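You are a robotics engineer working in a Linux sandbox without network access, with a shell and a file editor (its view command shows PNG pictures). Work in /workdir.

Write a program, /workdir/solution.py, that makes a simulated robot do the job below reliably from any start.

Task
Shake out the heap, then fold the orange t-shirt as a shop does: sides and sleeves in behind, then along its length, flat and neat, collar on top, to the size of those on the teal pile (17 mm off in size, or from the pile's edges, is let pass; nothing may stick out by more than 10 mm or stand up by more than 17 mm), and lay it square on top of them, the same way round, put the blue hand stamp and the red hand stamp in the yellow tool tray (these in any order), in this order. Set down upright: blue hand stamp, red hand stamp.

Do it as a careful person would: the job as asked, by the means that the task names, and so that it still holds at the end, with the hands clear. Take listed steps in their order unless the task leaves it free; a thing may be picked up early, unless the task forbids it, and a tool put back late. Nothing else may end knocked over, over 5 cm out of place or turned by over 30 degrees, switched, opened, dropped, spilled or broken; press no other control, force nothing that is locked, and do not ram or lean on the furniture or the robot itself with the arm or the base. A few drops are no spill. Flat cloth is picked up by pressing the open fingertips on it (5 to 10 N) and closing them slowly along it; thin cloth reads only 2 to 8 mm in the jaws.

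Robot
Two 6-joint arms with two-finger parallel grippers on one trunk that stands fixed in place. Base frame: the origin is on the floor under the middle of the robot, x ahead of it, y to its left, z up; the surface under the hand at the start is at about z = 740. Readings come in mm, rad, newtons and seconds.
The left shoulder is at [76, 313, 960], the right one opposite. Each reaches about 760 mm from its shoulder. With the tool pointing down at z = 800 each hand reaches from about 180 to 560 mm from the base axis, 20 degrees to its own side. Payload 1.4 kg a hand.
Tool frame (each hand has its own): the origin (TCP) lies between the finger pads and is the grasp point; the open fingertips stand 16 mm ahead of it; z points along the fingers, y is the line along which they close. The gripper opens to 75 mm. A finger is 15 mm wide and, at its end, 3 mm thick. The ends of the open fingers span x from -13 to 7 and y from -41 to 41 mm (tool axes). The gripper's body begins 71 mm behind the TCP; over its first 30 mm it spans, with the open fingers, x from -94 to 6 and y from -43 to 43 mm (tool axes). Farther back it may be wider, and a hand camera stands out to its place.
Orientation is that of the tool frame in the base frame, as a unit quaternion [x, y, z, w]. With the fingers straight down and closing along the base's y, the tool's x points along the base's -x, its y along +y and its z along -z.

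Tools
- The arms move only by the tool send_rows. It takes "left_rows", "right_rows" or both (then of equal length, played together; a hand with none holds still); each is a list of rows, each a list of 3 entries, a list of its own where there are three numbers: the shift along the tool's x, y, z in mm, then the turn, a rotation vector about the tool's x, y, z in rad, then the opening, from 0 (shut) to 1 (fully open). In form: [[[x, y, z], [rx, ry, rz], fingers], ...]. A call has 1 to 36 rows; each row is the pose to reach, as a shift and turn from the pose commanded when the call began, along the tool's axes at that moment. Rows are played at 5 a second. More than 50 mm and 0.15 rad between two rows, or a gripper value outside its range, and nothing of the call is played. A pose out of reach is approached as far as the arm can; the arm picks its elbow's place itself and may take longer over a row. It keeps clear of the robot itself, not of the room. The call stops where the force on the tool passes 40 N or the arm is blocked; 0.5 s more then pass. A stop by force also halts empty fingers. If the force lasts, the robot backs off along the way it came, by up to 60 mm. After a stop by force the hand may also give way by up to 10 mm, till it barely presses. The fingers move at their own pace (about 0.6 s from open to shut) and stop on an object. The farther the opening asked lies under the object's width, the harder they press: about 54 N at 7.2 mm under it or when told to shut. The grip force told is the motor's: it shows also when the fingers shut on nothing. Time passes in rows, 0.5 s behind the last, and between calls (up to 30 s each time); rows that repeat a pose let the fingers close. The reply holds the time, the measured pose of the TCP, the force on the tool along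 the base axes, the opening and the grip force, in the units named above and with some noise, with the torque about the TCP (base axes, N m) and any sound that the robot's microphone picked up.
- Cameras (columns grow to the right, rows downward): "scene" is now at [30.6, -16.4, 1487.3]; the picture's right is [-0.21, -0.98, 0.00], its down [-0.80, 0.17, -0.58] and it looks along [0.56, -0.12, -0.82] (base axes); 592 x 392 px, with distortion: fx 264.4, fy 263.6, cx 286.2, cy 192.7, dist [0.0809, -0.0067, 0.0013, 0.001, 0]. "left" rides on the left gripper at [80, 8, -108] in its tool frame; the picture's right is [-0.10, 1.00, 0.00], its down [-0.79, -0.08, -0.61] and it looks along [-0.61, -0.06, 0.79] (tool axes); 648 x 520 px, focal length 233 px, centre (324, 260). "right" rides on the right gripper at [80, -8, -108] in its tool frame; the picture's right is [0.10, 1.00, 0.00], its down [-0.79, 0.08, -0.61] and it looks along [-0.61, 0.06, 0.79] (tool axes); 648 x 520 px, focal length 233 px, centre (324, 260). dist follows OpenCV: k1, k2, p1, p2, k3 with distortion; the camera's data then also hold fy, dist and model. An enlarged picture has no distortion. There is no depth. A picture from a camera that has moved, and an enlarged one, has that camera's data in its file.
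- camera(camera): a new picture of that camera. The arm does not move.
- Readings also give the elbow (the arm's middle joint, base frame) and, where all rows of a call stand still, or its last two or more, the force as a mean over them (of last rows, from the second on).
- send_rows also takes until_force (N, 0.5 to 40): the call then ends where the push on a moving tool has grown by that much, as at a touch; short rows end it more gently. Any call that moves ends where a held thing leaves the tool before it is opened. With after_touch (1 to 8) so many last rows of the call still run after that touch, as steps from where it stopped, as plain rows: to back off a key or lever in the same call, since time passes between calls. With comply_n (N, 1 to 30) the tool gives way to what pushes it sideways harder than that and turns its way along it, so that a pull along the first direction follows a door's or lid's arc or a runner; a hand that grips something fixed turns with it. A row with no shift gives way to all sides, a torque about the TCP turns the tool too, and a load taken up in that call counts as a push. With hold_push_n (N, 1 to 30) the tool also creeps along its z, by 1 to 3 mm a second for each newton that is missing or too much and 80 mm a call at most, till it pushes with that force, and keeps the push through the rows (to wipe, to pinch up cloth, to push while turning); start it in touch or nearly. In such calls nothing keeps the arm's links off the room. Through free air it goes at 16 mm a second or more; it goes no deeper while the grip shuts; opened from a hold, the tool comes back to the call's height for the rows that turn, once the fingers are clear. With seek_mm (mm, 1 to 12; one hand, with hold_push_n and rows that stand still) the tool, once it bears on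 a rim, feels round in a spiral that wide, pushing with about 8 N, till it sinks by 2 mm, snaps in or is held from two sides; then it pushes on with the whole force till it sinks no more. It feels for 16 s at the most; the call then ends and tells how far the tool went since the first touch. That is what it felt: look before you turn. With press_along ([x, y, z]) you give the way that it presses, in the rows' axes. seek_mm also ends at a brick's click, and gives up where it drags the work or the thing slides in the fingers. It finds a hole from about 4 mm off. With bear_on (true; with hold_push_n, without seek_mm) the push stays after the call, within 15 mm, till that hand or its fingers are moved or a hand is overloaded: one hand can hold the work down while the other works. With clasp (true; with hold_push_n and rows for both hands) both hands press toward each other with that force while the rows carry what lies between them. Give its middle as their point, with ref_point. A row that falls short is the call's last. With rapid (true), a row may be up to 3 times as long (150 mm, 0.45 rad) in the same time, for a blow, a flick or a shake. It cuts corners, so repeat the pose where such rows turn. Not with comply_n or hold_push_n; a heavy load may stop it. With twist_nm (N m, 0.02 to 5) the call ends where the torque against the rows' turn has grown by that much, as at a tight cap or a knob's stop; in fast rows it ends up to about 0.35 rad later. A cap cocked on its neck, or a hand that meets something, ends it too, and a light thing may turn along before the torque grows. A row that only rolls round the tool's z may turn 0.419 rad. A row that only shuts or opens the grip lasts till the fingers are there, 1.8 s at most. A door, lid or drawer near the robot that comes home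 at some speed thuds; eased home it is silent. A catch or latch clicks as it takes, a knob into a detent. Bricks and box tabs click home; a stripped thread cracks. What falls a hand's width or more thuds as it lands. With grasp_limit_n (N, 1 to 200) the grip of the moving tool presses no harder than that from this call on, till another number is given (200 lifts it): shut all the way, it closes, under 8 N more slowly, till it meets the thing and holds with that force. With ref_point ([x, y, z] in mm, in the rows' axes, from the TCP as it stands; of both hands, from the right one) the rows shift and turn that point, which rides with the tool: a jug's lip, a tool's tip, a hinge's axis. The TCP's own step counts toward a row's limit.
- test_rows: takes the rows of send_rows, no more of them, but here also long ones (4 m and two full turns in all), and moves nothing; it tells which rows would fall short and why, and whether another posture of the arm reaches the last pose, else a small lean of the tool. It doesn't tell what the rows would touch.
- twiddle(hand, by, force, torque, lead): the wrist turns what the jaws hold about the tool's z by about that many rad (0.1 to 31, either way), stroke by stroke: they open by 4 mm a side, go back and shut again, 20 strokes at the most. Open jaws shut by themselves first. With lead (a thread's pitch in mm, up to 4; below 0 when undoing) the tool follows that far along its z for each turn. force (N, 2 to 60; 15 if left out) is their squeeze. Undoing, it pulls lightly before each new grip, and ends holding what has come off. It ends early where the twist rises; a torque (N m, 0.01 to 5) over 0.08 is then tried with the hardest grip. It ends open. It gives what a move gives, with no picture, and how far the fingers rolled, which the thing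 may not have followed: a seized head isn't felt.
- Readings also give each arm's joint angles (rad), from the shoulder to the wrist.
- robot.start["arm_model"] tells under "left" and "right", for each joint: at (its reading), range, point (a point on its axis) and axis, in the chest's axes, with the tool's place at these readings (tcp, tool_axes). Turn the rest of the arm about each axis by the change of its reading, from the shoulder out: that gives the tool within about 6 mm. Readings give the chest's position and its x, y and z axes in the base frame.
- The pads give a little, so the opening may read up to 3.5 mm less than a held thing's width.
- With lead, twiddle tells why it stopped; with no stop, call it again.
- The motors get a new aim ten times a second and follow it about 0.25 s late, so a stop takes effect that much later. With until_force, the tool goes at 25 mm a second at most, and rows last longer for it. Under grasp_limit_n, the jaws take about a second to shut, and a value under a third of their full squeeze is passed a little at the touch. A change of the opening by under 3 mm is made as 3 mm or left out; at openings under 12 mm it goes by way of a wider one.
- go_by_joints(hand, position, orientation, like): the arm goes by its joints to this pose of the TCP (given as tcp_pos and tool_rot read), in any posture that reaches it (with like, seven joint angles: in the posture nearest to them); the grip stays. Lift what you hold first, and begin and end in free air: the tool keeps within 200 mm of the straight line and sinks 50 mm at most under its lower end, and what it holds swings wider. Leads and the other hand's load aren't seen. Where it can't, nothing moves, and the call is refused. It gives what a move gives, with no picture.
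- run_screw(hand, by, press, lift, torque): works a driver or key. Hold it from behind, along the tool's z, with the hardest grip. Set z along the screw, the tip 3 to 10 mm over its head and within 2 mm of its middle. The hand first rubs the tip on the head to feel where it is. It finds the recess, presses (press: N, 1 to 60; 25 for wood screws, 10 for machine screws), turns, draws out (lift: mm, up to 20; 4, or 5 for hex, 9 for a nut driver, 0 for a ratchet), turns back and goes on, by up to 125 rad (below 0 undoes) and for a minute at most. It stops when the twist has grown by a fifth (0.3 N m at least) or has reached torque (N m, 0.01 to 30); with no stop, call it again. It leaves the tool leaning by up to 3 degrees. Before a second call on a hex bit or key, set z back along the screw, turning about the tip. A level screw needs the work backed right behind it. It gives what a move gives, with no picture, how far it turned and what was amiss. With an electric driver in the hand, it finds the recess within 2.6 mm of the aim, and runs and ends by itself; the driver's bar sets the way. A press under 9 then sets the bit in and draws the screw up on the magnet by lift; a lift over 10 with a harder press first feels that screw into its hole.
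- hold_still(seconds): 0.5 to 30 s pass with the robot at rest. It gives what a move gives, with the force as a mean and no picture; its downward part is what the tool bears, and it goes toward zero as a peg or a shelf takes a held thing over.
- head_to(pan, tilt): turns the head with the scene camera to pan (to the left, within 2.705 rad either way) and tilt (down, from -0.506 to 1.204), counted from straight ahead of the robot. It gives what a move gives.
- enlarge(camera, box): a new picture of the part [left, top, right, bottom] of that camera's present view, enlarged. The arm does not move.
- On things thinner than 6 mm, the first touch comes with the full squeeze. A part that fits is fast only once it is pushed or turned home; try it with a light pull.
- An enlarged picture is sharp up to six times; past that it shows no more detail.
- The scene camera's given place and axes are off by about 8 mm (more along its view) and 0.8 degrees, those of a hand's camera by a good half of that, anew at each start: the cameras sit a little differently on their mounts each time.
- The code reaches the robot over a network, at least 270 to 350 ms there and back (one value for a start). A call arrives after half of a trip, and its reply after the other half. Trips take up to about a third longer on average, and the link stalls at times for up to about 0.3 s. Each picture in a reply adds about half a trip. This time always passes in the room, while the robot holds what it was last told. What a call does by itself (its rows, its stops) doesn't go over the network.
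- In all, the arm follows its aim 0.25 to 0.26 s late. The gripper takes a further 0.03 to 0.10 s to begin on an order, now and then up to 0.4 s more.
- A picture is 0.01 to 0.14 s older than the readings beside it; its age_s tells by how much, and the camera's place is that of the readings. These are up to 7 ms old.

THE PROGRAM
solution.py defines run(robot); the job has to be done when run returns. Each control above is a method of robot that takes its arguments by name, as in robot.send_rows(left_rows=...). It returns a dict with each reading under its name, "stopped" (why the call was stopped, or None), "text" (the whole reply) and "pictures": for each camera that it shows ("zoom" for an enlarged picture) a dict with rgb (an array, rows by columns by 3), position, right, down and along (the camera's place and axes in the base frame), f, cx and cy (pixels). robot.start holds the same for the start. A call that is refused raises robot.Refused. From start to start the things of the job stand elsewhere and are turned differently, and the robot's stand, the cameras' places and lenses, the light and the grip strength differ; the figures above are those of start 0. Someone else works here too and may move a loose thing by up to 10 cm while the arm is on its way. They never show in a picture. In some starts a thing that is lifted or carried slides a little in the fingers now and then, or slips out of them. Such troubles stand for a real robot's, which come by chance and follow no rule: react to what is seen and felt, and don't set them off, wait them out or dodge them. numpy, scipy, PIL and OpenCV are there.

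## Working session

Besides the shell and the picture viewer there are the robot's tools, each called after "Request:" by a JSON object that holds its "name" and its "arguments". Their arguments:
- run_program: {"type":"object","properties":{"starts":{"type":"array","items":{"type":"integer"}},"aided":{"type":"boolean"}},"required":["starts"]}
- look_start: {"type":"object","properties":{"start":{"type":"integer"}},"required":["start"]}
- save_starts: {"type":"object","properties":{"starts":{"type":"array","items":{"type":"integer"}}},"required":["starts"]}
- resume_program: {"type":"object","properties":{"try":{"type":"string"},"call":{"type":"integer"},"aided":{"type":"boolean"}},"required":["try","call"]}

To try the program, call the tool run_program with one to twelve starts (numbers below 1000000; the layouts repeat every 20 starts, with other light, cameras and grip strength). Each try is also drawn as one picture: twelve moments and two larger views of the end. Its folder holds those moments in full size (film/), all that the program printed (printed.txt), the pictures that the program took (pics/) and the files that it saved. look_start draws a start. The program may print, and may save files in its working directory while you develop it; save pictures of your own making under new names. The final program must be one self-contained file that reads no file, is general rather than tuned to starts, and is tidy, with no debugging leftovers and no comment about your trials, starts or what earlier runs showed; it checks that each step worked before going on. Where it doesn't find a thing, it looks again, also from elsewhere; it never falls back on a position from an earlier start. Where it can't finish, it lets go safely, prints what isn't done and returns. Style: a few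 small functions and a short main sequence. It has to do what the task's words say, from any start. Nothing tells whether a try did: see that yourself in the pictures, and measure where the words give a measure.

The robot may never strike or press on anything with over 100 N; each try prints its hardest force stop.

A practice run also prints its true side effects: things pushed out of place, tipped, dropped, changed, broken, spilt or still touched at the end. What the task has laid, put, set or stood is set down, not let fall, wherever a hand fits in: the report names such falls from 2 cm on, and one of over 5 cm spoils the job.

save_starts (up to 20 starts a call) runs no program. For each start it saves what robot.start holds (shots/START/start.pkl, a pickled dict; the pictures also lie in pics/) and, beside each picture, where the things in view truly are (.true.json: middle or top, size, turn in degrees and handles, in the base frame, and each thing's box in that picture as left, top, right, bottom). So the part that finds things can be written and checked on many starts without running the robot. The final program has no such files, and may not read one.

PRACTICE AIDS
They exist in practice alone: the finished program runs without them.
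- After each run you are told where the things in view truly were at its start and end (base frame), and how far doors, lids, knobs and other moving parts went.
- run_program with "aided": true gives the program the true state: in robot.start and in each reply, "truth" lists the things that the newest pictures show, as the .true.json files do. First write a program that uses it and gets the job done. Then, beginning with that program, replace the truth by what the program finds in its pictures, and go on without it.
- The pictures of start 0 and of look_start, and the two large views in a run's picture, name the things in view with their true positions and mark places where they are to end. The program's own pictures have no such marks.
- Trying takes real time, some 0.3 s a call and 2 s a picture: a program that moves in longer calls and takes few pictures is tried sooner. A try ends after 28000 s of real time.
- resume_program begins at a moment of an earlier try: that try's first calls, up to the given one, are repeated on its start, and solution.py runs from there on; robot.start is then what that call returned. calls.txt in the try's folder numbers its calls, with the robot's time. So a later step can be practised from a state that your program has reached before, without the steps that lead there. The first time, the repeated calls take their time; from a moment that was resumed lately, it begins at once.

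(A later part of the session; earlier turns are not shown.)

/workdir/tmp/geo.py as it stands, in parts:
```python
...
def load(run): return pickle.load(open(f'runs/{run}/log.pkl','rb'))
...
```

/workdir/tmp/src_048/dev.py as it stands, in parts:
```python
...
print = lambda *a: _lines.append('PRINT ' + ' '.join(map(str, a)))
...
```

```bash
cd /workdir && cat src/d_fold.py
```

```text
# ---------------------------------------------------------------- folding

def turn_over(rig, hand, spot, turn, end):
    """Carries the pinched edge from the spot over to the end, so that the cloth behind it rolls over."""
    inward, rise = unit(end - spot), min(80, 0.5 * np.linalg.norm(end - spot))
    arc = [{hand: Goal(vec(spot + (end - spot) * (1 - np.cos(angle)) / 2,
                           743 + rise * np.sin(angle) + 12 * angle / np.pi + 8 * (angle < 1.6)),
                       leaning(0.5 * inward * -angle / np.pi) * turn), "step": 35} for angle in np.pi * np.arange(1, 7) / 6]
    rig.move(*arc, REST)
    note("turned", hand, spot, "to", end, "miss", rig.place(hand) - vec(end, 755))  #dbg
    check_hold(rig, [hand])
    last = rig.goal(hand)
    rig.move({hand: Goal(gap=28)}, {hand: Goal(last + vec(20 * inward, 6)), "rows": 3},
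             {hand: Goal(last + vec(20 * inward, 110), turn)}, {hand: parked(hand)})


def fold_sleeve(rig, frame, hand, tilt=0.072):
    """Turns one sleeve, and the side below it, over onto the back."""
    side = SIDE[hand]
    out, near = side * frame.axes[1], frame.at(104, side * 220)
    spot, turn = pinch(rig, lambda view: {hand: (farthest(view.edge, near, unit(out - 0.25 * frame.axes[0]), 90) - 12 * out, out)})[hand]
    normal = unit(out + tilt * frame.axes[0])
    note("sleeve", hand, frame.local(spot))  #dbg
    turn_over(rig, hand, spot, turn, spot - 2 * normal * ((spot - frame.at(94, side * 102)) @ normal))


def fold_corner(rig, frame, hand):
    """Turns a hem corner in, if it has not followed its sleeve."""
    side = SIDE[hand]
    out, near = side * frame.axes[1], frame.at(400, side * 130)
    view = look(rig, heights=(CLOTH + 4,))
    hem = np.median(frame.span(view.edge, 0, vec(-20, 0, 20))[:, 1])
    note("corner", hand, frame.local(farthest(view.edge, near, out, 90)), hem)  #dbg
    if side * frame.local(farthest(view.edge, near, out, 90))[1] > 118:
        spot, turn = pinch(rig, lambda view: {hand: (farthest(view.edge, near, out, 90) - 11 * out, out)})[hand]
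        turn_over(rig, hand, spot, turn, frame.at(hem - 12, side * (92 - np.linalg.norm(spot - frame.at(hem, side * 92)))))


def shoulder_turn(hand, angle, tip, lean=0.5):
    """Jaws that close along the shirt and lean in from its sides, so that the two hands have room."""
    yaw = angle - SIDE[hand] * np.pi / 2
    return down(yaw, lean * along(yaw) + tip * along(angle))


def at_shoulders(frame, u, z, tip, left_lean=0.5, **pace):
    return {"left": Goal(frame.at(u, 73, z), shoulder_turn("left", frame.angle, tip, left_lean)),
            "right": Goal(frame.at(u, -73, z), shoulder_turn("right", frame.angle, tip)), **pace}


def smooth_and_leave(rig, sweep):
    """Opens the jaws a little, strokes the pinched ridge out along {hand: sweep} and parks the hands."""
    rig.move({hand: Goal(gap=26) for hand in SIDE}, {**{hand: Goal(rig.goal(hand) + vec(sweep[hand], 0)) for hand in SIDE}, "rows": 4},
             {hand: Goal(rig.goal(hand) + vec(1.1 * sweep[hand], 0) + (0, side * 26, 140)) for hand, side in SIDE.items()},
             {hand: parked(hand) for hand in SIDE})


def fold_length(rig, frame, fast=True):
    """Lifts the strip by its shoulders, which draws the hem nearer, and lays the collar half over onto the hem half."""
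    def shoulders(view):
        nonlocal frame
        frame = frame.fitted(view.edge, np.arange(60, 381, 20))
        draw(view, "strip", [frame.at(0, 0), frame.at(436, 0)]); note("strip", frame.origin, frame.angle, "\n", frame.span(view.edge, 1, np.arange(40, 415, 30)).T.round(0))  #dbg
        return {hand: (frame.at(34, side * 71), frame.axes[0]) for hand, side in SIDE.items()}

    pinch(rig, shoulders, 56, (2.0, 14), CLOTH + 5, turns={hand: shoulder_turn(hand, frame.angle, 0.1) for hand in SIDE})
    rig.move(*[at_shoulders(frame, *stage) for stage in ((40, 790, 0.1), (30, 870, 0.15, 0.7), (-25, 910, 0.1, 1.0))], REST)
    check_hold(rig)
    view = look(rig, heights=(CLOTH + 5,))
    hem = np.median(frame.span(view.edge, 0, np.arange(-30, 31, 15))[:, 1])
    drift = frame.span(view.edge, 1, hem - vec(25, 40, 55)).mean()
    draw(view, "raised", [frame.at(hem, drift)]); tell(); note("raised hem", hem, "drift", drift); zoom(rig, "z_raised", frame.at(130, 0), 200)  #dbg
    frame, end = Frame(frame.origin, frame.angle + drift / hem), hem - 30
    rig.move(at_shoulders(frame, -10, 900, 0.1))
    if fast:
        rig.move(*[at_shoulders(frame, *stage, step=140) for stage in ((end - 140, 900, 0), (end - 45, 840, -0.3), (end, 776, -0.55))], REST, rapid=True)
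    else:
        rig.move(*[at_shoulders(frame, *stage, step=35) for stage in ((end - 150, 900, 0), (end - 70, 862, -0.3), (end - 20, 805, -0.5), (end, 772, -0.55))], REST)
    check_hold(rig)
    note("fold end", end, [(frame.local(rig.place(hand)[:2]), round(rig.place(hand)[2])) for hand in SIDE]); zoom(rig, "z_over", frame.at(hem - 100, 0), 160)  #dbg
    smooth_and_leave(rig, dict.fromkeys(SIDE, 45 * frame.axes[0]))
    return Frame(frame.at(hem + 22, 0), frame.angle + np.pi)


# ---------------------------------------------------------------- laying it on the pile

def find_pile(rig):
    """The frame of the pile's top shirt, whose collar points away from the robot."""
    view = look(rig, "teal", PILE_LAYERS, STOCK_AREA)
    frame = Frame(view.middle + (PACK[0] / 2, 0), np.pi).fitted(view.edge, np.arange(50, 191, 10))
    frame = Frame(frame.at(-7, 3), frame.angle + 0.015)        # the lower shirt shows at two of the top one's edges
    draw(view, "pile", [frame.at(0, 0), frame.at(229, 0)], [view.edge]); note("pile", frame.at(114.5, 0), frame.angle - np.pi, frame.span(view.edge, 0, [-50, 0, 50]).T, frame.span(view.edge, 1, [40, 110, 190]).T, truth("teal"))  #dbg
    return frame


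def measure_pack(view, frame):
    """The frame of the folded shirt that lies about there, and its length and width."""
    frame = frame.fitted(view.edge, np.arange(60, 191, 10))
    length = np.median(frame.span(view.edge, 0, np.arange(-60, 61, 15))[:, 1])
    draw(view, "pack", [frame.at(0, 0), frame.at(length, 0)], k=1.5); note("pack", frame.origin, frame.angle, "length", frame.span(view.edge, 0, np.arange(-75, 76, 15)).T.round(0), "\n", frame.span(view.edge, 1, np.arange(40, 201, 20)).T.round(0))  #dbg
    return frame, length, np.ptp(frame.span(view.edge, 1, np.arange(50, 191, 20)))


def holding_pack(frame, u, z, across, **pace):
    """Both hands on the pack's shoulders, which point away from the robot."""
    angle = frame.angle - np.pi
    return {**{hand: Goal(frame.at(u, -side * (72 if across else 64), z),
                          down(angle, -0.2 * side * leftward(along(angle))) if across else shoulder_turn(hand, angle, -0.1))
               for hand, side in SIDE.items()}, **pace}


def lift_pack(rig, frame, across):
    """Pinches all layers at the shoulders and lifts the pack so that it hangs with its front to the robot."""
    length = None

    def shoulders(view):
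        nonlocal frame, length
        frame, length, _ = measure_pack(view, frame)
        right, left = np.median(frame.span(view.edge, 1, vec(45, 55, 65)), 0)
        if across:
            return {"left": (frame.at(52, right + 20), -frame.axes[1]), "right": (frame.at(52, left - 20), frame.axes[1])}
        return {hand: (frame.at(44, -side * 62), frame.axes[0]) for hand, side in SIDE.items()}

    if across:
        pinch(rig, shoulders, 56, (3.5, 18), CLOTH + 14, (0.16, 0.06, 0.26))
    else:
        pinch(rig, shoulders, 72, (3.5, 18), CLOTH + 14, turns={hand: shoulder_turn(hand, frame.angle - np.pi, -0.12) for hand in SIDE})
    rig.move(*[holding_pack(frame, u, z, across) for u, z in ((56, 790), (85, 850), (150, 915), (190, 970), (150, 1030))])
    check_hold(rig)
    return length


def lay_on_pile(rig, pile, length, across):
    """Sets the fold down at the pile's near edge and lays the pack over toward the far one, till it lies square."""
    def over(frame, u, z, **pace):
        leg = holding_pack(frame, u, z, across, **pace)
        if not across:
            leg["left"] = Goal(leg["left"].place, down(frame.angle - np.pi - np.interp(u, (50, 200), (1.57, 0.8)), (0, -0.45)))
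        return leg

    grip = (PACK[0] - length) / 2 + (52 if across else 46)
    path = ((222, 985), (218, 955), (150, 915), (grip + 30, 850), (grip, 805))
    rig.move(over(pile, 140, 1030, step=35), over(pile, 210, 1020))
    rig.move(over(pile, *path[0]), REST); tell(); zoom(rig, "z_hang", pile.at(180, 0), 200, 850)  #dbg
    rig.move(*[over(pile, *stage, step=25) for stage in path[1:]], REST)
    check_hold(rig)
    view = look(rig, heights=(PILE_TOP + 14,), area=around(pile.at(115, 0), 170))
    fold = pile.span(view.edge, 0, vec(-60, -45, 45, 60))[:, 1].reshape(2, 2).mean(1) - (PACK[0] + length) / 2
    middle = pile.span(view.edge, 1, vec(90, 110, 170, 190)).mean(1).reshape(2, 2).mean(1)
    draw(view, "land", [pile.at(u, v) for u in (0, 229) for v in (-94, 94)] + [rig.place(h) for h in SIDE], k=2); tell(); note("land: fold", fold, "middle", middle, [(pile.local(rig.place(hand)[:2]), round(rig.place(hand)[2])) for hand in SIDE])  #dbg
    smooth_and_leave(rig, {hand: -24 * side * pile.axes[1] if across else -40 * pile.axes[0] for hand, side in SIDE.items()})
    view = look(rig, heights=(PILE_TOP + 14,), area=around(pile.at(115, 0), 170))  #dbg
    draw(view, "final", [pile.at(u, v) for u in (0, 229) for v in (-94, 94)], k=2); tell(); note("final", pile.span(view.edge, 0, np.arange(-75, 76, 15)).T.round(0), "\n", pile.span(view.edge, 1, np.arange(40, 201, 20)).T.round(0))  #dbg
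```

```bash
cd /workdir && cat src/e_stamps.py src/f_main.py src/dev.py exp/e3.py build.py
```

```text
# ---------------------------------------------------------------- the stamps

def stamp_turn(spot, lean):
    out = outward("left", spot)
    return down(bearing(out), lean * out)


def lean_for(spot):
    turn = reachable("left", vec(spot, KNOB + 20), stamp_turn(spot, 0), 0.06)
    return np.arccos(min(1, -turn.apply([0, 0, 1])[2]))


def on_knob(spot, lean, above=0.0, **pace):
    """The left hand with the middle of its pads so far above the knob of a stamp that stands at the spot."""
    turn = stamp_turn(spot, lean)
    return {"left": Goal(vec(spot, KNOB + above) + turn.apply([0, 0, TIP[2]]), turn), **pace}


def see_stamp(rig, colour, near):
    close = Map(hand_picture(rig, "left"), around(near, 130), HANDLE)
    handle = close.thing(colour)
    if close.area(handle) < 100:
        raise Mishap(f"the {colour} stamp is not under the hand")
    draw(close, "stamp", [close.xy[handle].mean(0), rig.place("left")], k=2); note("stamp", colour, near, close.xy[handle].mean(0) - near, close.area(handle), "hand", rig.place("left"), (truth(colour) or {}).get("centre"))  #dbg
    return close.xy[handle].mean(0)


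def take_stamp(rig, colour, spot, lean):
    """Follows the stamp with the hand camera, feels for its height and grips its knob; gives its place and the lean."""
    rig.offset["left"][:] = 0
    rig.move({"left": Goal(vec(spot, 900), stamp_turn(spot, lean), 60)})
    for _ in range(4):
        lean = max(lean, lean_for(spot))
        rig.move(on_knob(spot, lean, 48), REST)
        last, spot = spot, see_stamp(rig, colour, spot)
        if np.linalg.norm(spot - last) < 15:
            break
    lag = vec((rig.goal("left") - rig.place("left"))[:2], 0)
    beside = vec(on_knob(spot, lean)["left"].place[:2], MAT + 2) + lag
    rig.move({"left": Goal(beside + (0, 0, 60))}, {"left": Goal(beside + (0, 0, 12)), "step": 16},
             {"left": Goal(beside + pressing("left", beside, stamp_turn(spot, lean), 5)), "step": 5}, REST)
    rig.offset["left"][2] = np.clip(rig.reading("left")[0][2] - beside[2], -14, 14)
    note("felt", rig.offset["left"][2])  #dbg
    rig.move(on_knob(spot, lean, 4, step=12), REST)
    for _ in range(3):
        spot = see_stamp(rig, colour, spot)
        miss = on_knob(spot, lean)["left"].place - rig.place("left")
        if np.abs(miss).max() < 4:
            break
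        rig.move(rig.shifted(0.8 * miss, ["left"], step=8), REST)
    rig.move({"left": Goal(gap=34)}, {"left": Goal(gap=0)}, {"rows": 2})
    note("gripped", miss, rig.gap("left"))  #dbg
    if not 12 < rig.gap("left") < 26:
        raise Mishap(f"the hand did not close on the {colour} stamp")
    return spot, lean


def stand_stamp(rig, tray, spot, lean):
    """Carries the held stamp low over the tray's rim and lowers it till it stands."""
    low = rig.place("left")[2] + TRAY_FLOOR - MAT
    rig.move(rig.shifted(vec(0, 0, 50), ["left"], rows=3), REST)
    rig.settle({"left": vec(rig.place("left")[:2], low + 42)}, (0, 0, 1))
    above = rig.goal("left")[2] - on_knob(spot, lean)["left"].place[2]
    for _ in range(3):
        rig.move(on_knob(spot, lean, above, step=30), REST)
        shift, differ = shift_seen(rig, "left", tray, tray.middle, "yellow", 60, 110)
        if np.linalg.norm(shift) < 25 or differ > 0.15:
            break
        spot, tray = spot + shift, tray.moved(shift)
    if rig.gap("left") < 8:
        raise Mishap("the stamp slipped from the fingers")
    for height in (14, -4):
        miss = vec(on_knob(spot, lean)["left"].place[:2], low + height) - rig.place("left")
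        rig.move(rig.shifted(miss * (height > 0, height > 0, 1), ["left"], step=8), REST)
    note("stood at", rig.place("left"), "low", low, "spot", spot)  #dbg
    rig.move({"left": Goal(gap=44)}, {"rows": 2}, {"left": Goal(vec(rig.goal("left")[:2], low + 70)), "rows": 3},
             {"left": Goal(vec(rig.goal("left")[:2], 920))}, {"left": parked("left")})


def find_stamp(rig, colour):
    return look(rig, colour, (HANDLE,), STOCK_AREA, 150).middle


def put_stamp(rig, colour, end):
    """Stands one stamp in the far (end 1) or near (end -1) half of the tray."""
    tray = look(rig, "yellow", (TRAY_FLOOR, TRAY_RIM), STOCK_AREA)
    lengthwise = np.linalg.eigh(np.cov(tray.xy[tray.shape].T))[1][:, 1]
    target = tray.middle + 34 * end * lengthwise * np.sign(lengthwise[0])
    seen = find_stamp(rig, colour)
    note("tray", tray.middle, lengthwise, (truth("tool tray") or {}).get("centre"), "target", target)  #dbg
    spot, lean = take_stamp(rig, colour, seen, lean_for(target))
    shift = (spot - seen) * (np.linalg.norm(spot - seen) < 30)
    stand_stamp(rig, tray.moved(shift), target + shift, lean)


# ---------------------------------------------------------------- the job

def run(robot):
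    rig = Rig(robot)
    calibrate(rig)
    pile = find_pile(rig)
    y = np.clip(pile.at(115, 0)[1] - 370, -130, -55)
    lane = Frame(vec(230, y), np.arctan2(-15 - y, 420) if y > -100 else 0.15)
    frame = shake_out(rig, lane)
    let_go(rig)
    for hand in SIDE:
        fold_sleeve(rig, frame, hand)
    frame = fold_length(rig, frame)
    pile = find_pile(rig)
    lay_on_pile(rig, pile, lift_pack(rig, frame))
    put_stamp(rig, "red", 1)
    put_stamp(rig, "blue", -1)


# ======== development aids
import time as _time, pickle as _pickle, traceback as _tb
np.set_printoptions(precision=1, suppress=True, linewidth=220)
_lines, _log, _truth, _rigs, _keep = [], [], {}, {}, {}
def layout():
    c = truth('teal')['centre'][:2]; P = [(311,330),(318,314),(322,345),(325,346),(316,239),(337,397),(323,333),(321,343),(321,344),(313,332),(330,329),(311,311),(323,328),(322,321),(326,373),(328,289),(319,312),(334,369),(324,314),(319,343)]
    return int(np.argmin(np.linalg.norm(np.array(P) - c, axis=1)))
def ticket(batch):
    import os
    for i in range(99):
        try: os.mkdir(f'/tmp/ticket_{batch}_{i}'); note('TICKET', i, os.getcwd()); return i
        except FileExistsError: pass
def keep(**frames): _keep.update({k: (f.origin, f.angle) if isinstance(f, Frame) else f for k, f in frames.items()})
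def resumed(robot, folder, n):
    saved = _pickle.load(open(f'/workdir/runs/{folder}/rig.pkl', 'rb')); rig = Rig(robot); state, kept = _pickle.loads(saved[n]); robot.n = n
    vars(rig).update(state); rig.aim = {h: Goal(*g) for h, g in rig.aim.items()}; rig.scene = saved['scene']; _keep.update(kept)
    return rig, {k: Frame(*v) if isinstance(v, tuple) else v for k, v in kept.items()}
def zoom(rig, name, spot, reach=90, z=750):
    cv2.imwrite(f'{len(_log):03d}_{name}.png', head_picture(rig, around(spot, reach), (z, z + 20))['rgb'][..., ::-1])
def note(*a): _lines.append('      ' + ' '.join(f'{x:.2f}' if isinstance(x, (float, np.floating)) else str(x).replace('array', '') for x in a))
print = lambda *a: _lines.append('PRINT ' + ' '.join(map(str, a)))
def show(rig, hands):
    o = rig.state
    _rigs[rig.robot.n] = _pickle.dumps(({k: {h: tuple(g) for h, g in v.items()} if k == 'aim' else v for k, v in vars(rig).items() if k not in ('robot', 'state', 'scene')}, _keep))
    if hasattr(rig, 'scene'): _rigs['scene'] = rig.scene
    for h in hands:
        _lines.append(f"        {h[0]} goal {rig.goal(h).round(0)} z {rig.aim[h].turn.apply([0,0,1]).round(1)} err {rig.reading(h)[0]-rig.aim[h].place} F {np.array(o.get(h+'_mean force', o[h+'_wrist_force']))} gap {o[h+'_finger_gap']}")
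def truth(word='orange'):
    t = [t for k, t in _truth.items() if word in k]
    return t[0] if t else None
def tell():
    t = truth()
    if t: note('truth', str(t['own_corners']).replace('.0', ''), 'neck', t['neck'], 'open', t['lies_open'], 'top', t['top_z'], 'rect', str(t['corners']).replace('.0', ''))
def draw(m, name, pts=(), lines=(), k=1.0):
    rgb = cv2.remap(m.picture['rgb'], m.pixel, None, cv2.INTER_LINEAR); rgb[~m.seen] //= 2
    im = cv2.resize(rgb[::-1, ::-1, ::-1], None, fx=k, fy=k, interpolation=cv2.INTER_CUBIC); H, W = rgb.shape[:2]
    def px(q): i, j = (np.asarray(q)[:2] - m.origin) / m.CELL; return (int((W - 0.5 - j) * k), int((H - 0.5 - i) * k))
    for l in lines: cv2.polylines(im, [np.array([px(q) for q in l])], False, (255, 255, 0), 1)
    for q in pts: cv2.circle(im, px(q), 2, (255, 0, 0), -1)
    cv2.imwrite(f'{len(_log):03d}_{name}.png', im)
class _Logged:
    def __init__(s, robot): s.robot, s.start, s.Refused, s.n = robot, robot.start, robot.Refused, 0; s.keep(s.start)
    def keep(s, o):
        seen = {}
        for t in o.get('truth') or []: seen.setdefault(t['name'], t)
        _truth.update(seen)
    def __getattr__(s, name):
        def call(**k):
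            t = _time.time(); o = getattr(s.robot, name)(**k); s.keep(o); _log.append((name, o))
            if name not in ('camera', 'enlarge'):
                s.n += 1
                _lines.append(f'[{len(_log)}|{s.n}] {name} {"push " if "hold_push_n" in k else ""}real {_time.time()-t:.0f}s t={o.get("time")} ' + str([l[:200] for l in o['text'].split('\n') if not l.startswith(('left_', 'right_', 'time', 'chest', 'head pan', 'right joints', 'left joints', 'taken', 'stops so'))] or ''))
                open('log.txt', 'w').write('\n'.join(_lines) + '\n')
            return o
        return call
_run = globals().get('experiment') or run
def run(robot):
    try: _run(_Logged(robot))
    except Exception: _lines.append(_tb.format_exc())
    finally:
        open('log.txt', 'w').write('\n'.join(_lines) + '\n'); _pickle.dump(_rigs, open('rig.pkl', 'wb')); _pickle.dump([('start', robot.start)] + _log, open('log.pkl', 'wb'))
def shirt(rig, fast, across):
    pile = find_pile(rig)
    y = np.clip(pile.at(115, 0)[1] - 370, -130, -55); keep(pile=pile)
    for attempt in range(2):
        try:
            frame = shake_out(rig, y, heap_ends if attempt == 0 else sleeve_tips); keep(frame=frame); break
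        except Mishap as m:
            print('Mishap', m); put_down(rig, y); let_go(rig)
    for hand in SIDE:
        fold_sleeve(rig, frame, hand)
    zoom(rig, 'z_sides', frame.at(220, 0), 250)
    for hand in SIDE:
        fold_corner(rig, frame, hand)
    zoom(rig, 'z_strip', frame.at(220, 0), 250)
    frame = fold_length(rig, frame, fast); keep(frame=frame)
    zoom(rig, 'z_pack', frame.at(115, 0), 150)
    pile = find_pile(rig); keep(pile=pile)
    lay_on_pile(rig, pile, lift_pack(rig, frame, across), across)
    zoom(rig, 'z_final', pile.at(115, 0), 150, 790)
def experiment(robot):
    k = ticket(54); fast, across = k % 2 == 0, k % 3 > 0
    rig = Rig(robot)
    calibrate(rig)
    note('VARIANT fast', fast, 'across', across, layout())
    try: shirt(rig, fast, across)
    except Exception as m:
        print('Mishap', repr(m), _tb.format_exc()[-400:]); put_down(rig, -80); let_go(rig)
    for colour, end in (('red', 1), ('blue', -1)):
        try: put_stamp(rig, colour, end)
        except Mishap as m:
            print('Mishap', m); let_go(rig, ['left'])
"""build.py [final] [extra files]: joins src/?_*.py into solution.py"""
import sys,glob
a=sys.argv[1:]; s=''.join(open(f).read() for f in sorted(glob.glob('/workdir/src/?_*.py')))
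if a[:1]==['final']: s=''.join(l for l in s.splitlines(True) if not l.rstrip().endswith('#dbg')).rstrip()+'\n'
else: s+='\n'.join(open(f).read() for f in a)+open('/workdir/src/dev.py').read()
open('/workdir/solution.py','w').write(s); compile(s,'solution.py','exec')
```

```bash
cd /workdir && cat tmp/sheet.py tmp/ev.py tmp/lg.sh tmp/ed.py; ls runs | tail -14; ls runs/054_start29 | head -80
```

```text
import sys, cv2, numpy as np, glob
def sheet(files,out,cols=3,w=592,labels=None):
    ims=[]
    for i,f in enumerate(files):
        im=cv2.imread(f) if isinstance(f,str) else f
        im=cv2.resize(im,(w,int(im.shape[0]*w/im.shape[1])),interpolation=cv2.INTER_AREA if im.shape[1]>w else cv2.INTER_CUBIC)
        lab=labels[i] if labels else (f.replace('runs/','').replace('/pics','').replace('.png','') if isinstance(f,str) else str(i))
        cv2.putText(im,lab,(4,14),0,0.45,(0,0,0),3); cv2.putText(im,lab,(4,14),0,0.45,(0,255,255),1)
        ims.append(im)
    rows=[]
    for r in range(0,len(ims),cols):
        row=ims[r:r+cols]; H=max(i.shape[0] for i in row)
        row=[np.vstack([i,np.zeros((H-i.shape[0],w,3),np.uint8)]) for i in row]
        row+=[np.zeros((H,w,3),np.uint8)]*(cols-len(row))
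        rows.append(np.hstack(row))
    cv2.imwrite(out,np.vstack(rows))
if __name__=='__main__':
    sheet(sys.argv[3:],'tmp/s.png',int(sys.argv[1]),int(sys.argv[2]))
"""ev.py RUNPREFIX [starts]: one-line event story of each try"""
import sys,glob,re
for d in sorted(glob.glob(f'/workdir/runs/{sys.argv[1]}_start*'),key=lambda d:int(d.split('start')[-1])):
    if sys.argv[2:] and d.split('start')[-1] not in sys.argv[2:]: continue
    out=[]; n=0; t=0
    for l in open(d+'/log.txt'):
        m=re.match(r'\[(\d+)\|\d+\].* t=([\d.]+)',l)
        if m: n,t=int(m[1]),float(m[2]); continue
        s=l.strip()
        m=re.match(r'pinched (\w)\w+ .* gap ([\d.]+)',s)
        if m: e=f'{m[1]}{float(m[2]):.1f}'
        elif s.startswith('PRINT'): e=f'[{n}]!'+re.sub(r'Mishap( in \w+:)?|the |a move was cut short |hand did not get hold of cloth|\(the readings.*|; .*','',s[6:].replace('did not get hold of the cloth','miss')).strip()[:58]
        elif re.match(r'(flat|sleeve|corner|strip|raised|pack|land|final|tray|stitch|VARIANT)\b',s): e=(f'{s.split()[0].upper()}@{n}' if not s.startswith('VAR') else s[8:])
        elif s.startswith('hem score'): e='hem'+s.split()[2][:4]
        elif 'Error' in s: e=s[:100]
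        else: continue
        if not out or out[-1][0]!=e: out.append([e,1])
        else: out[-1][1]+=1
    print('==',d.split('/')[-1],t,' '.join(e+(f'x{c}' if c>1 else '') for e,c in out))
#!/bin/bash
# compact log: lg.sh RUN [from call] [to call]
awk -v a=${2:-0} -v b=${3:-999} '/^\[[0-9]+\|/{n=substr($1,2)+0} n>=a && n<=b' /workdir/runs/$1/log.txt | sed -e 's/ send_rows//; s/real [0-9]*s //; s/  */ /g; s/\[ /[/g; s/\. / /g; s/\.\]/]/g; s/ rect .*//; s/ z \[[^]]*\]//; s/, /,/g' | awk '{ if ($0 ~ /^\[/) printf "\n%s", $0; else printf " |%s", $0 }' | cut -c1-${4:-420}
def sub(f,a,b):
    f='/workdir/src/'+f; s=open(f).read(); assert a in s,(f,a[:60]); open(f,'w').write(s.replace(a,b))
def between(f,a,b,new):
    f='/workdir/src/'+f; s=open(f).read(); i=s.index(a); j=s.index(b,i) if b else len(s); open(f,'w').write(s[:i]+new+s[j:])
052_start12
053_start12
054_start13
054_start19
054_start20
054_start21
054_start22
054_start23
054_start24
054_start26
054_start29
054_start32
054_start35
054_start38
009_pile.png
010_pinch.png
013_regl.png
015_regl.png
017_regl.png
019_regr.png
021_regr.png
030_laid.png
032_pinch.png
034_regl.png
036_regl.png
038_regl.png
040_regr.png
042_regr.png
044_regr.png
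051_flat.png
055_flat.png
057_pinch.png
059_regl.png
061_regl.png
065_pinch.png
067_regr.png
069_regr.png
072_z_sides.png
075_pinch.png
077_regl.png
079_regl.png
084_pinch.png
087_regr.png
089_regr.png
091_regr.png
094_z_strip.png
096_pinch.png
096_strip.png
103_raised.png
103_z_raised.png
106_z_over.png
108_z_pack.png
110_pile.png
111_pack.png
111_pinch.png
119_z_hang.png
122_land.png
124_final.png
124_z_final.png
130_stamp.png
132_stamp.png
135_stamp.png
137_stamp.png
139_stamp.png
147_stamp.png
149_stamp.png
152_stamp.png
156_regl.png
calls.txt
film
film.png
log.pkl
log.txt
pics
printed.txt
rig.pkl
solution.py
```

View /workdir/start0/pics/000_scene.png

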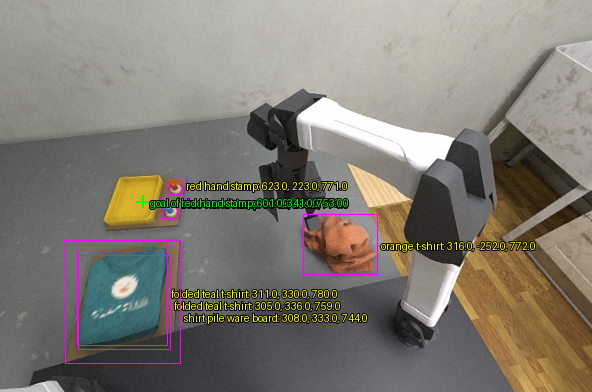

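```bash
cd /workdir && f=""; for s in 29 22 26 35 20; do for n in z_strip z_over z_pack final; do g=$(ls runs/054_start$s/*_$n.png | grep -v z_final | tail -1); f="$f $g"; done; done; python3 tmp/sheet.py 4 400 $f && python3 tmp/ev.py 054 | cut -c1-900
```

```text
== 054_start13 311.3 fast True across False 13 l2.0 r2.0 hem0.89 r3.2 hem0.87 [45]!cloth lies out of reach [47]!cloth lies out of reach [49]!cloth lies out of reach [51]!cloth lies out of reach [53]!cloth lies out of reach [55]!cloth lies out of reach [57]!cloth lies out of reach [59]!cloth lies out of reach [61]!cloth lies out of reach [63]!cloth lies out of reach [65]!shirt does not come open l2.6 r2.4 hem0.76 r2.4 hem1.00 STITCH@102 hem1.00 l2.2 r2.0 FLAT@120 [120]!shirt does not lie flat on its face [122]!UnboundLocalError("cannot access local variable 'frame' wh UnboundLocalError: cannot access local variable 'frame' where it is not associated with a value TRAY@124 [137]!hand did not close on red stamp TRAY@138
== 054_start19 776.3 fast False across True 19 l0.0 [18]!left hand miss l0.0 [24]!left hand miss l0.0 [32]!left hand miss [33]!cloth could not be pinched up l0.0 [43]!left hand miss l0.0 [49]!left hand miss l0.0 [57]!left hand miss [58]!cloth could not be pinched up l0.0 [66]!left hand miss l0.0 [74]!left hand miss l1.3 r2.7 hem1.00 l1.7 r2.1 hem1.00 STITCH@116 hem1.00 l1.7 r2.1 FLAT@135 [135]!shirt does not lie flat on its face l2.3 r2.7 hem1.00 l0.0 [168]!left hand miss l0.0 [174]!left hand miss l1.3 r2.7 hem1.00 STITCH@195 hem1.00 l0.0 [205]!left hand miss hem1.00 l0.0 [212]!left hand miss hem1.00 l2.1 r4.0 FLAT@228 l3.6 SLEEVE@236 r3.4 SLEEVE@244 CORNER@246x2 r2.9 STRIP@258 l0.0 [263]!left hand miss STRIP@264 l0.0 [268]!left hand miss STRIP@269 [273]!(stopped in row 9 (left hand): force on tool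 passed its li [274]!('cloth could not be pinched up') _length TRAY@276 TRAY@302
== 054_start20 447.6 fast False across False 0 l2.7 r3.0 hem0.97 l3.0 r3.4 hem1.00 STITCH@52 hem1.00 l1.1 [62]!left hand miss hem1.00 l2.3 r2.3 FLAT@78 l1.9 SLEEVE@86 r2.3 SLEEVE@94 CORNER@96 [107]!(stopped in row 7 (left hand): held thing left tool [113]!(stopped in row 2 (left hand): force on tool passed its li l1.9 CORNER@121 STRIP@121 l2.3 r4.6 RAISED@130 PACK@136 l8.7 r9.1 LAND:@149 [152]!('shirt does not lie as expected') 0, 201, 20)).T.round(0) TRAY@155 TRAY@180
== 054_start21 326.8 fast False across True 1 l2.8 r2.2 hem1.00 l2.2 r1.6 hem1.00 STITCH@49 hem1.00 l1.9 r2.2 FLAT@68 l2.2 SLEEVE@76 r3.1 SLEEVE@86 CORNER@88x2 r0.0 [100]!right hand miss r0.0 [105]!right hand miss r0.0 [110]!right hand miss [111]!('cloth could not be pinched up') "solution.py", line 800, TRAY@113 TRAY@139
== 054_start22 395.9 fast True across True 2 l1.8 r2.2 hem1.00 l2.2 r3.2 hem1.00 STITCH@48 hem1.00 l2.2 r2.0 FLAT@69 l2.2 SLEEVE@77 r2.5 SLEEVE@85 CORNER@87x2 r3.0 STRIP@99 l3.0 r6.2 RAISED@107 PACK@113 l7.0 r7.2 LAND:@126 FINAL@128 TRAY@128 TRAY@155
== 054_start23 331.7 fast False across True 3 l2.1 r1.7 hem0.91 r1.9 hem0.88 [43]!cloth lies out of reach [45]!cloth lies out of reach [47]!cloth lies out of reach [49]!cloth lies out of reach [51]!cloth lies out of reach [53]!cloth lies out of reach [55]!cloth lies out of reach [57]!cloth lies out of reach [59]!cloth lies out of reach [61]!cloth lies out of reach [63]!shirt does not come open l2.9 r2.9 hem0.88 r2.5 hem1.00 STITCH@100 hem1.00 l2.1 r2.9 FLAT@121 [121]!shirt does not lie flat on its face [123]!UnboundLocalError("cannot access local variable 'frame' wh UnboundLocalError: cannot access local variable 'frame' where it is not associated with a value TRAY@125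 TRAY@149
== 054_start24 646.9 fast False across True 4 l1.1 [18]!left hand miss l1.9 r2.3 hem0.81 r2.7 hem0.86 [55]!cloth lies out of reach [57]!cloth lies out of reach [59]!cloth lies out of reach [61]!cloth lies out of reach [63]!cloth lies out of reach [65]!cloth lies out of reach [67]!cloth lies out of reach [69]!cloth lies out of reach [71]!cloth lies out of reach [73]!cloth lies out of reach [75]!shirt does not come open l0.0 [87]!left hand miss l0.0 [98]!left hand miss l0.0 [105]!left hand miss [106]!cloth could not be pinched up l0.0 [117]!left hand miss l0.0 [128]!left hand miss l0.0 [135]!left hand miss [136]!cloth could not be pinched up l0.0 [143]!left hand miss l0.0 [154]!left hand miss l0.0 [161]!left hand miss [162]!cloth could not be pinched up l0.0 [169]!left hand miss l0.0 [180]!left hand miss l0.0 [187]!left hand miss [188]!cloth could not be pinched up l0.0 [195]!left hand mis
== 054_start26 363.1 fast True across True 6 l2.0 r2.0 hem1.00 [36]!(out of reach) l1.7 r2.1 hem1.00 STITCH@52 hem1.00 l2.0 r2.3 FLAT@71 l1.7 SLEEVE@79 r2.3 SLEEVE@87 CORNER@89x2 STRIP@89 l4.2 r4.0 RAISED@100 PACK@106 l6.9 r4.4 LAND:@119 FINAL@121 TRAY@121 TRAY@148
== 054_start29 362.8 fast True across True 9 l1.4 r2.9 hem1.00 STITCH@29 hem1.00 l2.3 r2.0 FLAT@50 FLAT@54 l3.2 SLEEVE@62 r2.3 SLEEVE@70 CORNER@72 l2.0 CORNER@82 r3.5 STRIP@94 l4.1 r2.9 RAISED@102 PACK@108 l7.5 r7.8 LAND:@121 FINAL@123 TRAY@123 [141]!hand did not close on red stamp TRAY@142
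== 054_start32 306.9 fast True across True 12 l1.6 r2.4 hem1.00 STITCH@27 hem1.00 l2.0 r2.2 FLAT@46 FLAT@50 l3.4 SLEEVE@58 r2.8 SLEEVE@66 CORNER@68 l2.2 CORNER@79 STRIP@79 [85]!(stopped in row 8 (left hand): force on tool passed its li STRIP@86 l0.0 [90]!left hand miss STRIP@91 l0.0 [95]!left hand miss [96]!('cloth could not be pinched up') _length TRAY@98 TRAY@121
== 054_start35 419.5 fast True across False 15 l1.2 [18]!left hand miss [24]!(stopped in row 2 (left hand): force on tool passed its li l1.4 r2.4 hem1.00 STITCH@41 hem1.00 l2.2 r2.4 FLAT@59 FLAT@63 l3.4 SLEEVE@71 r2.4 SLEEVE@79 CORNER@81 l2.2 CORNER@93 STRIP@93 l2.2 r0.0 [101]!right hand miss STRIP@102 l2.4 r2.2 RAISED@109 PACK@115 l4.3 r7.2 LAND:@128 [130]!('shirt does not lie as expected') 0, 201, 20)).T.round(0) TRAY@133 [147]!hand did not close on red stamp TRAY@148
== 054_start38 252.7 fast False across False 18 l2.1 r2.8 hem1.00 STITCH@27 hem1.00 l2.3 r2.3 FLAT@48 FLAT@52 l3.0 SLEEVE@60 r3.0 SLEEVE@68 CORNER@70 l1.6 [82]!('(stopped in row 7 (left hand): held thing left tool TRAY@84 TRAY@107
```

View /workdir/tmp/s.png

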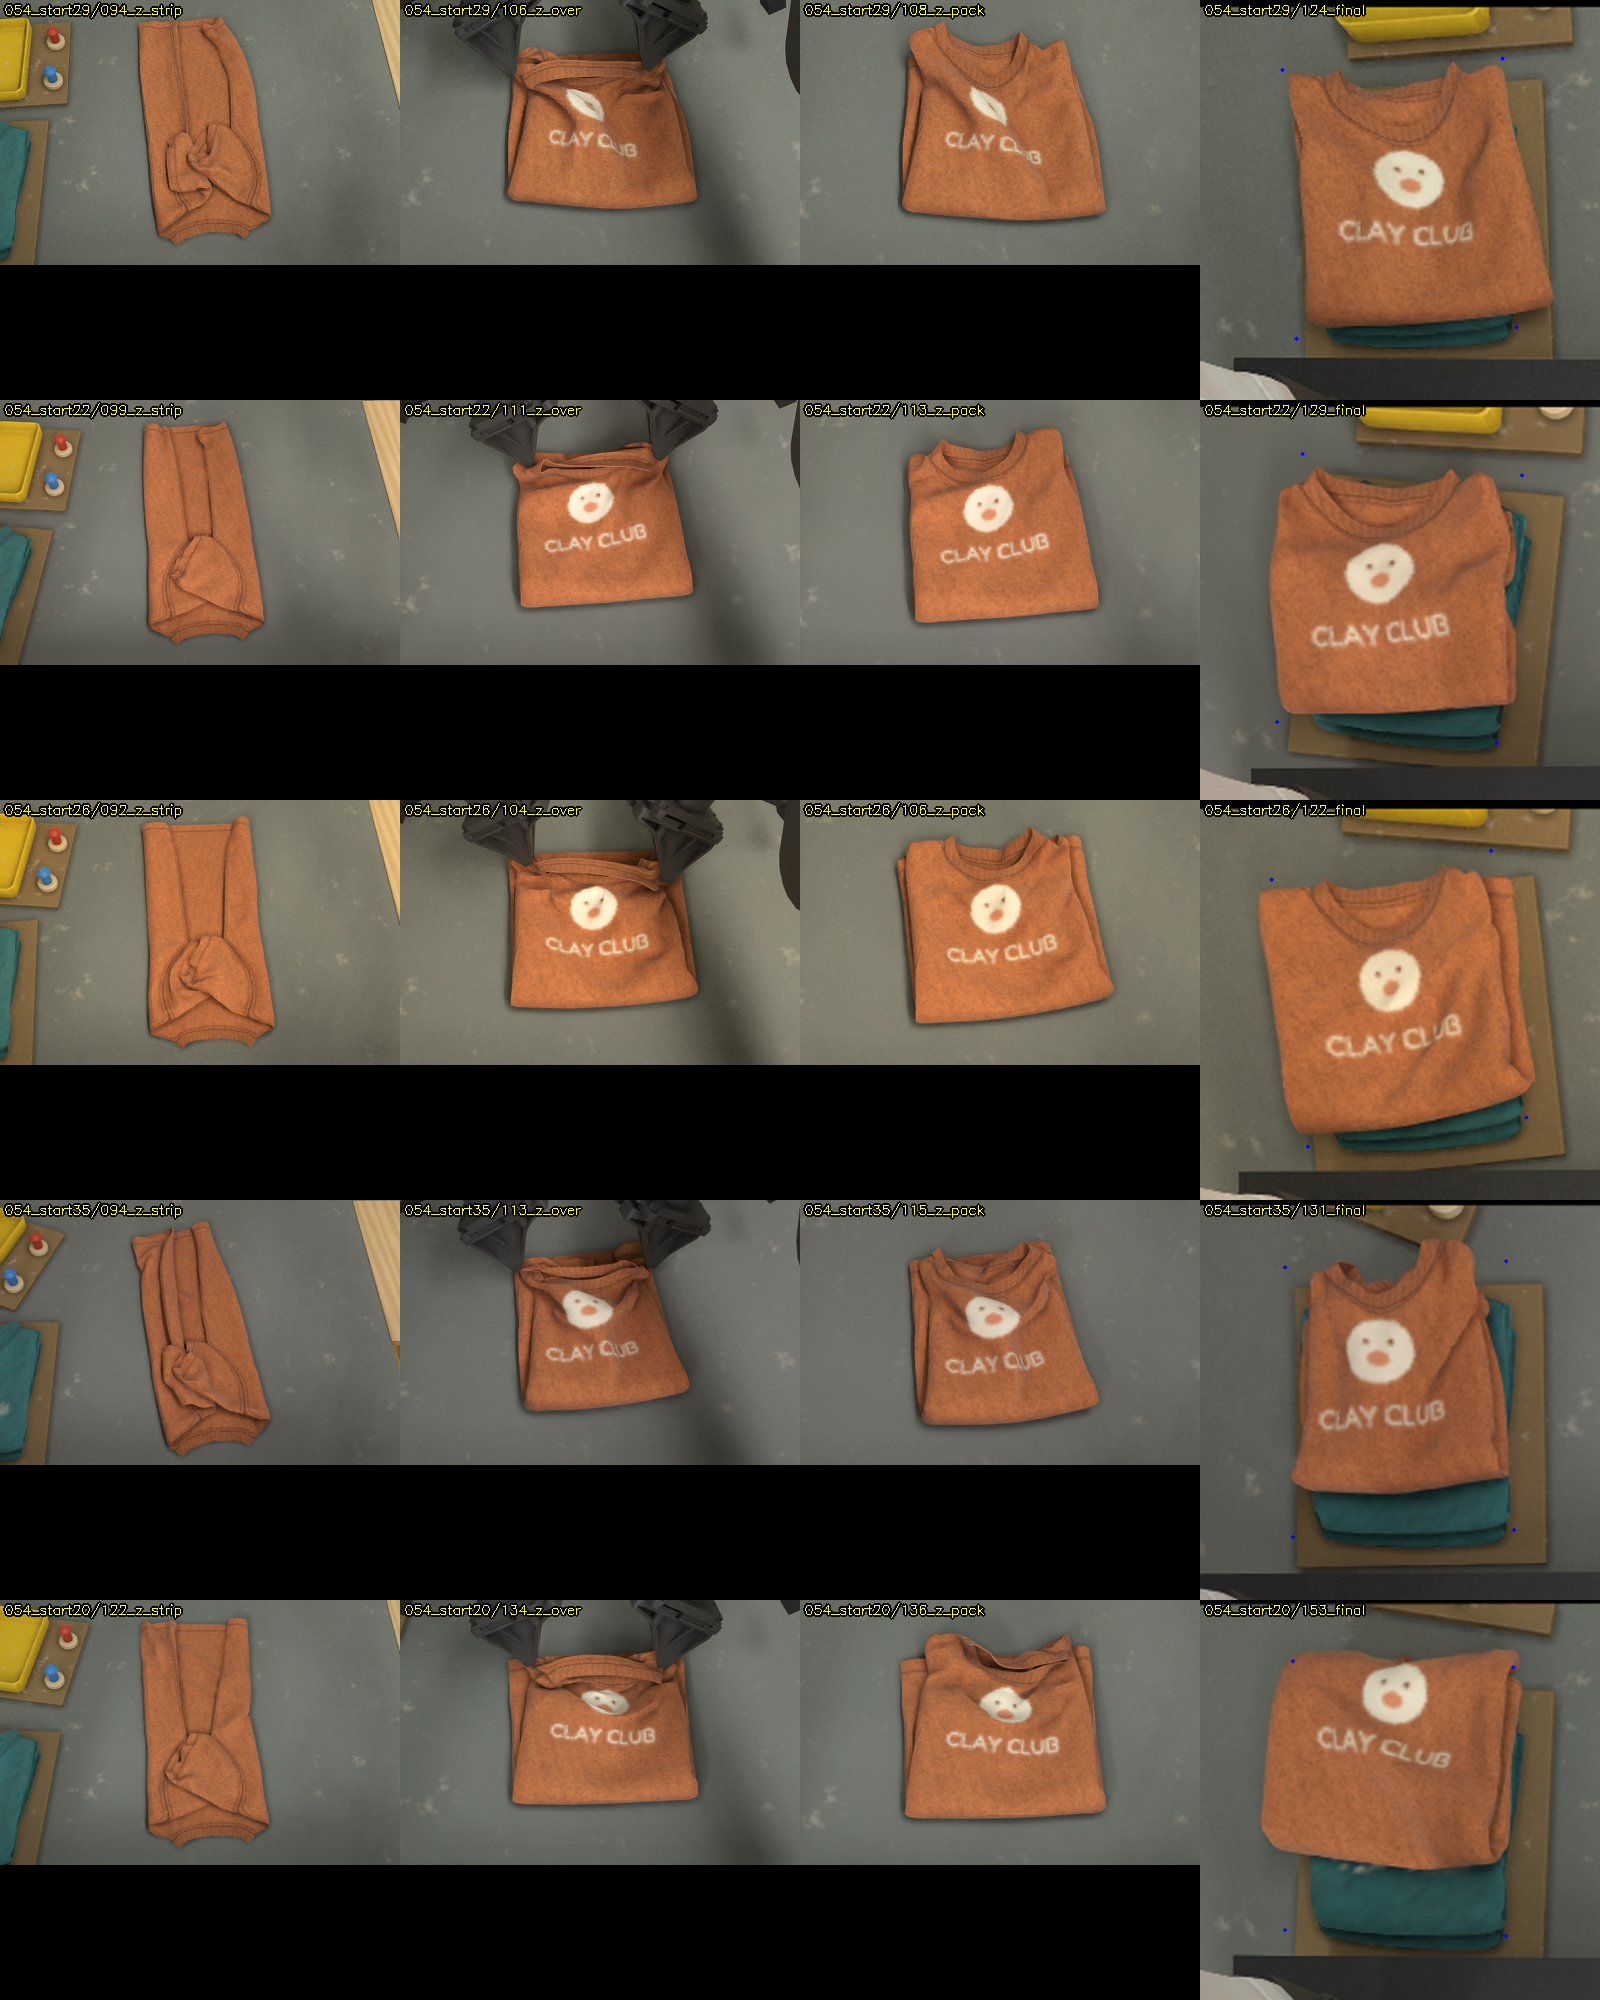

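```bash
cd /workdir && for s in 29 22 26; do echo "=== $s"; grep -E -A2 "^ +(pile|land|final|pack) " runs/054_start$s/log.txt | grep -v "^\[[0-9]" | grep -v goal | grep -v "^--" | cut -c1-700; done; python3 - <<'E'
import pickle
L=pickle.load(open('runs/054_start22/log.pkl','rb'))
for t in L[129][1]['truth']: print(t)
E
```

```text
=== 29
      pile [305.8 322.7] 0.05 [[  7.4  17.6   6.7]
 [227.  229.6 229. ]] [[-92.1 -91.3 -84.9]
 [ 86.9  81.7  77.6]] {'name': 'folded teal t-shirt', 'centre': [313.0, 332.0, 780.0], 'size': [189.0, 229.0, 21.0], 'yaw': -86.0, 'tilt': 0, 'foot_top_z': [770.0, 790.0]}
      pile [305.8 322.7] 0.05 [[  7.4  17.6   6.7]
 [227.  230.9 229. ]] [[-92.1 -91.3 -84.9]
 [ 86.9  81.7  77.6]] {'name': 'folded teal t-shirt', 'centre': [313.0, 332.0, 780.0], 'size': [189.0, 229.0, 21.0], 'yaw': -86.0, 'tilt': 0, 'foot_top_z': [770.0, 790.0]}
      pack [535.8 -49. ] 3.20 length [[ -2.  -6.  -6.  14.  24.  25.  23.  14.  17.  32.  24.]
 [222. 225. 227. 230. 232. 234. 235. 236. 236. 235. 234.]] 
 [[ -91.  -91.  -93.  -96.  -99. -102. -101. -103. -104.]
      final [[  5.   7.   3.  18.  21.  21.  17.  15.   7.   7.   7.]
 [218. 219. 220. 221. 221. 221. 221. 221. 219. 219. 218.]] 
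 [[-86. -85. -83. -84. -84. -82. -82. -83. -85.]
=== 22
      pile [299.1 347.1] -0.10 [[  8.1  18.2   5.8]
 [226.7 230.6 227.4]] [[-93.8 -91.9 -84.1]
 [ 88.1  81.8  77.4]] {'name': 'folded teal t-shirt', 'centre': [323.0, 344.0, 780.0], 'size': [189.0, 229.0, 21.0], 'yaw': -95.0, 'tilt': 0, 'foot_top_z': [770.0, 790.0]}
      pile [298.5 347.1] -0.10 [[  8.7  17.7   5.3]
 [226.  230.1 227. ]] [[-93.7 -91.9 -84.2]
 [ 88.2  81.8  77.2]] {'name': 'folded teal t-shirt', 'centre': [323.0, 344.0, 780.0], 'size': [189.0, 229.0, 21.0], 'yaw': -95.0, 'tilt': 0, 'foot_top_z': [770.0, 790.0]}
      pack [522.9 -42. ] 3.22 length [[ 20.  12.   4.  13.  17.  20.  18.   6.  -1.  -4.  -3.]
 [222. 221. 223. 222. 224. 223. 224. 224. 222. 222. 222.]] 
 [[-92. -93. -92. -94. -96. -95. -94. -94. -96.]
      final [[ 10.  17.  19.  20.  22.  19.  13.   2.   7.   1.  12.]
 [219. 218. 216. 215. 214. 212. 209. 208. 205. 202. 199.]] 
 [[-111. -110. -111. -112. -111. -107. -102.  -99.  -96.]
=== 26
      pile [327.2 346.5] 0.13 [[  7.2  18.9   7.1]
 [225.7 231.  230.2]] [[-93.2 -91.9 -85.9]
 [ 88.6  81.   77.2]] {'name': 'folded teal t-shirt', 'centre': [323.0, 333.0, 780.0], 'size': [189.0, 229.0, 21.0], 'yaw': -83.0, 'tilt': 0, 'foot_top_z': [770.0, 790.0]}
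      pile [327.2 346.4] 0.13 [[  7.3  18.9   6.9]
 [225.8 231.  230.1]] [[-93.5 -92.  -85.9]
 [ 88.3  80.9  77.3]] {'name': 'folded teal t-shirt', 'centre': [323.0, 333.0, 780.0], 'size': [189.0, 229.0, 21.0], 'yaw': -83.0, 'tilt': 0, 'foot_top_z': [770.0, 790.0]}
      pack [548.5 -36.2] 3.26 length [[  4.   2.   3.  12.  18.  21.  22.  11.  -0.   9.  14.]
 [219. 219. 220. 221. 221. 220. 219. 218. 217. 215. 213.]] 
 [[-101.  -99.  -99.  -98.  -99.  -99.  -97.  -98.  -97.]
      final [[ 10.  10.   6.  16.  18.  18.  17.  18.  11.  10.  15.]
 [219. 220. 221. 222. 223. 222. 221. 220. 217. 216. 213.]] 
 [[-109. -109. -107. -107. -106. -106. -107. -108. -106.]
{'name': 'orange t-shirt', 'centre': [316.0, 343.0, 807.0], 'corners': [[231.0, 249.0, 800.0], [418.0, 262.0, 813.0], [410.0, 435.0, 808.0], [223.0, 439.0, 804.0]], 'top_z': 832.0, 'own_corners': [[406.0, 377.0, 798.0], [377.0, 306.0, 800.0], [361.0, 333.0, 801.0], [322.0, 305.0, 813.0]], 'lies_open': 0.27, 'neck': [419.0, 355.0, 792.0]}
{'name': 'blue hand stamp', 'centre': [523.0, 226.0, 771.0], 'size': [34.0, 34.0, 45.0], 'yaw': -94.0, 'tilt': 0, 'foot_top_z': [749.0, 794.0]}
{'name': 'tray', 'top': [580.0, 335.0, 753.0], 'size': [124.0, 164.0], 'yaw': -94.0}
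{'name': 'red hand stamp', 'centre': [613.0, 220.0, 771.0], 'size': [34.0, 34.0, 45.0], 'yaw': -94.0, 'tilt': 0, 'foot_top_z': [749.0, 794.0]}
{'name': 'folded teal t-shirt', 'centre': [323.0, 344.0, 780.0], 'size': [189.0, 229.0, 21.0], 'yaw': -95.0, 'tilt': 0, 'foot_top_z': [770.0, 790.0]}
{'name': 'folded teal t-shirt', 'centre': [317.0, 351.0, 759.0], 'size': [189.0, 229.0, 21.0], 'yaw': -97.0, 'tilt': 0, 'foot_top_z': [749.0, 770.0]}
{'name': 'shirt pile ware board', 'centre': [320.0, 348.0, 744.0], 'size': [230.0, 260.0, 9.0], 'yaw': -96.0, 'tilt': 0, 'foot_top_z': [740.0, 749.0]}
{'name': 'yellow tool tray', 'centre': [580.0, 335.0, 764.0], 'size': [130.0, 170.0, 30.0], 'yaw': -94.0, 'tilt': 0, 'foot_top_z': [749.0, 779.0]}
{'name': 'class ware board', 'centre': [578.0, 302.0, 744.0], 'size': [210.0, 190.0, 9.0], 'yaw': -94.0, 'tilt': 0, 'foot_top_z': [740.0, 749.0]}
```

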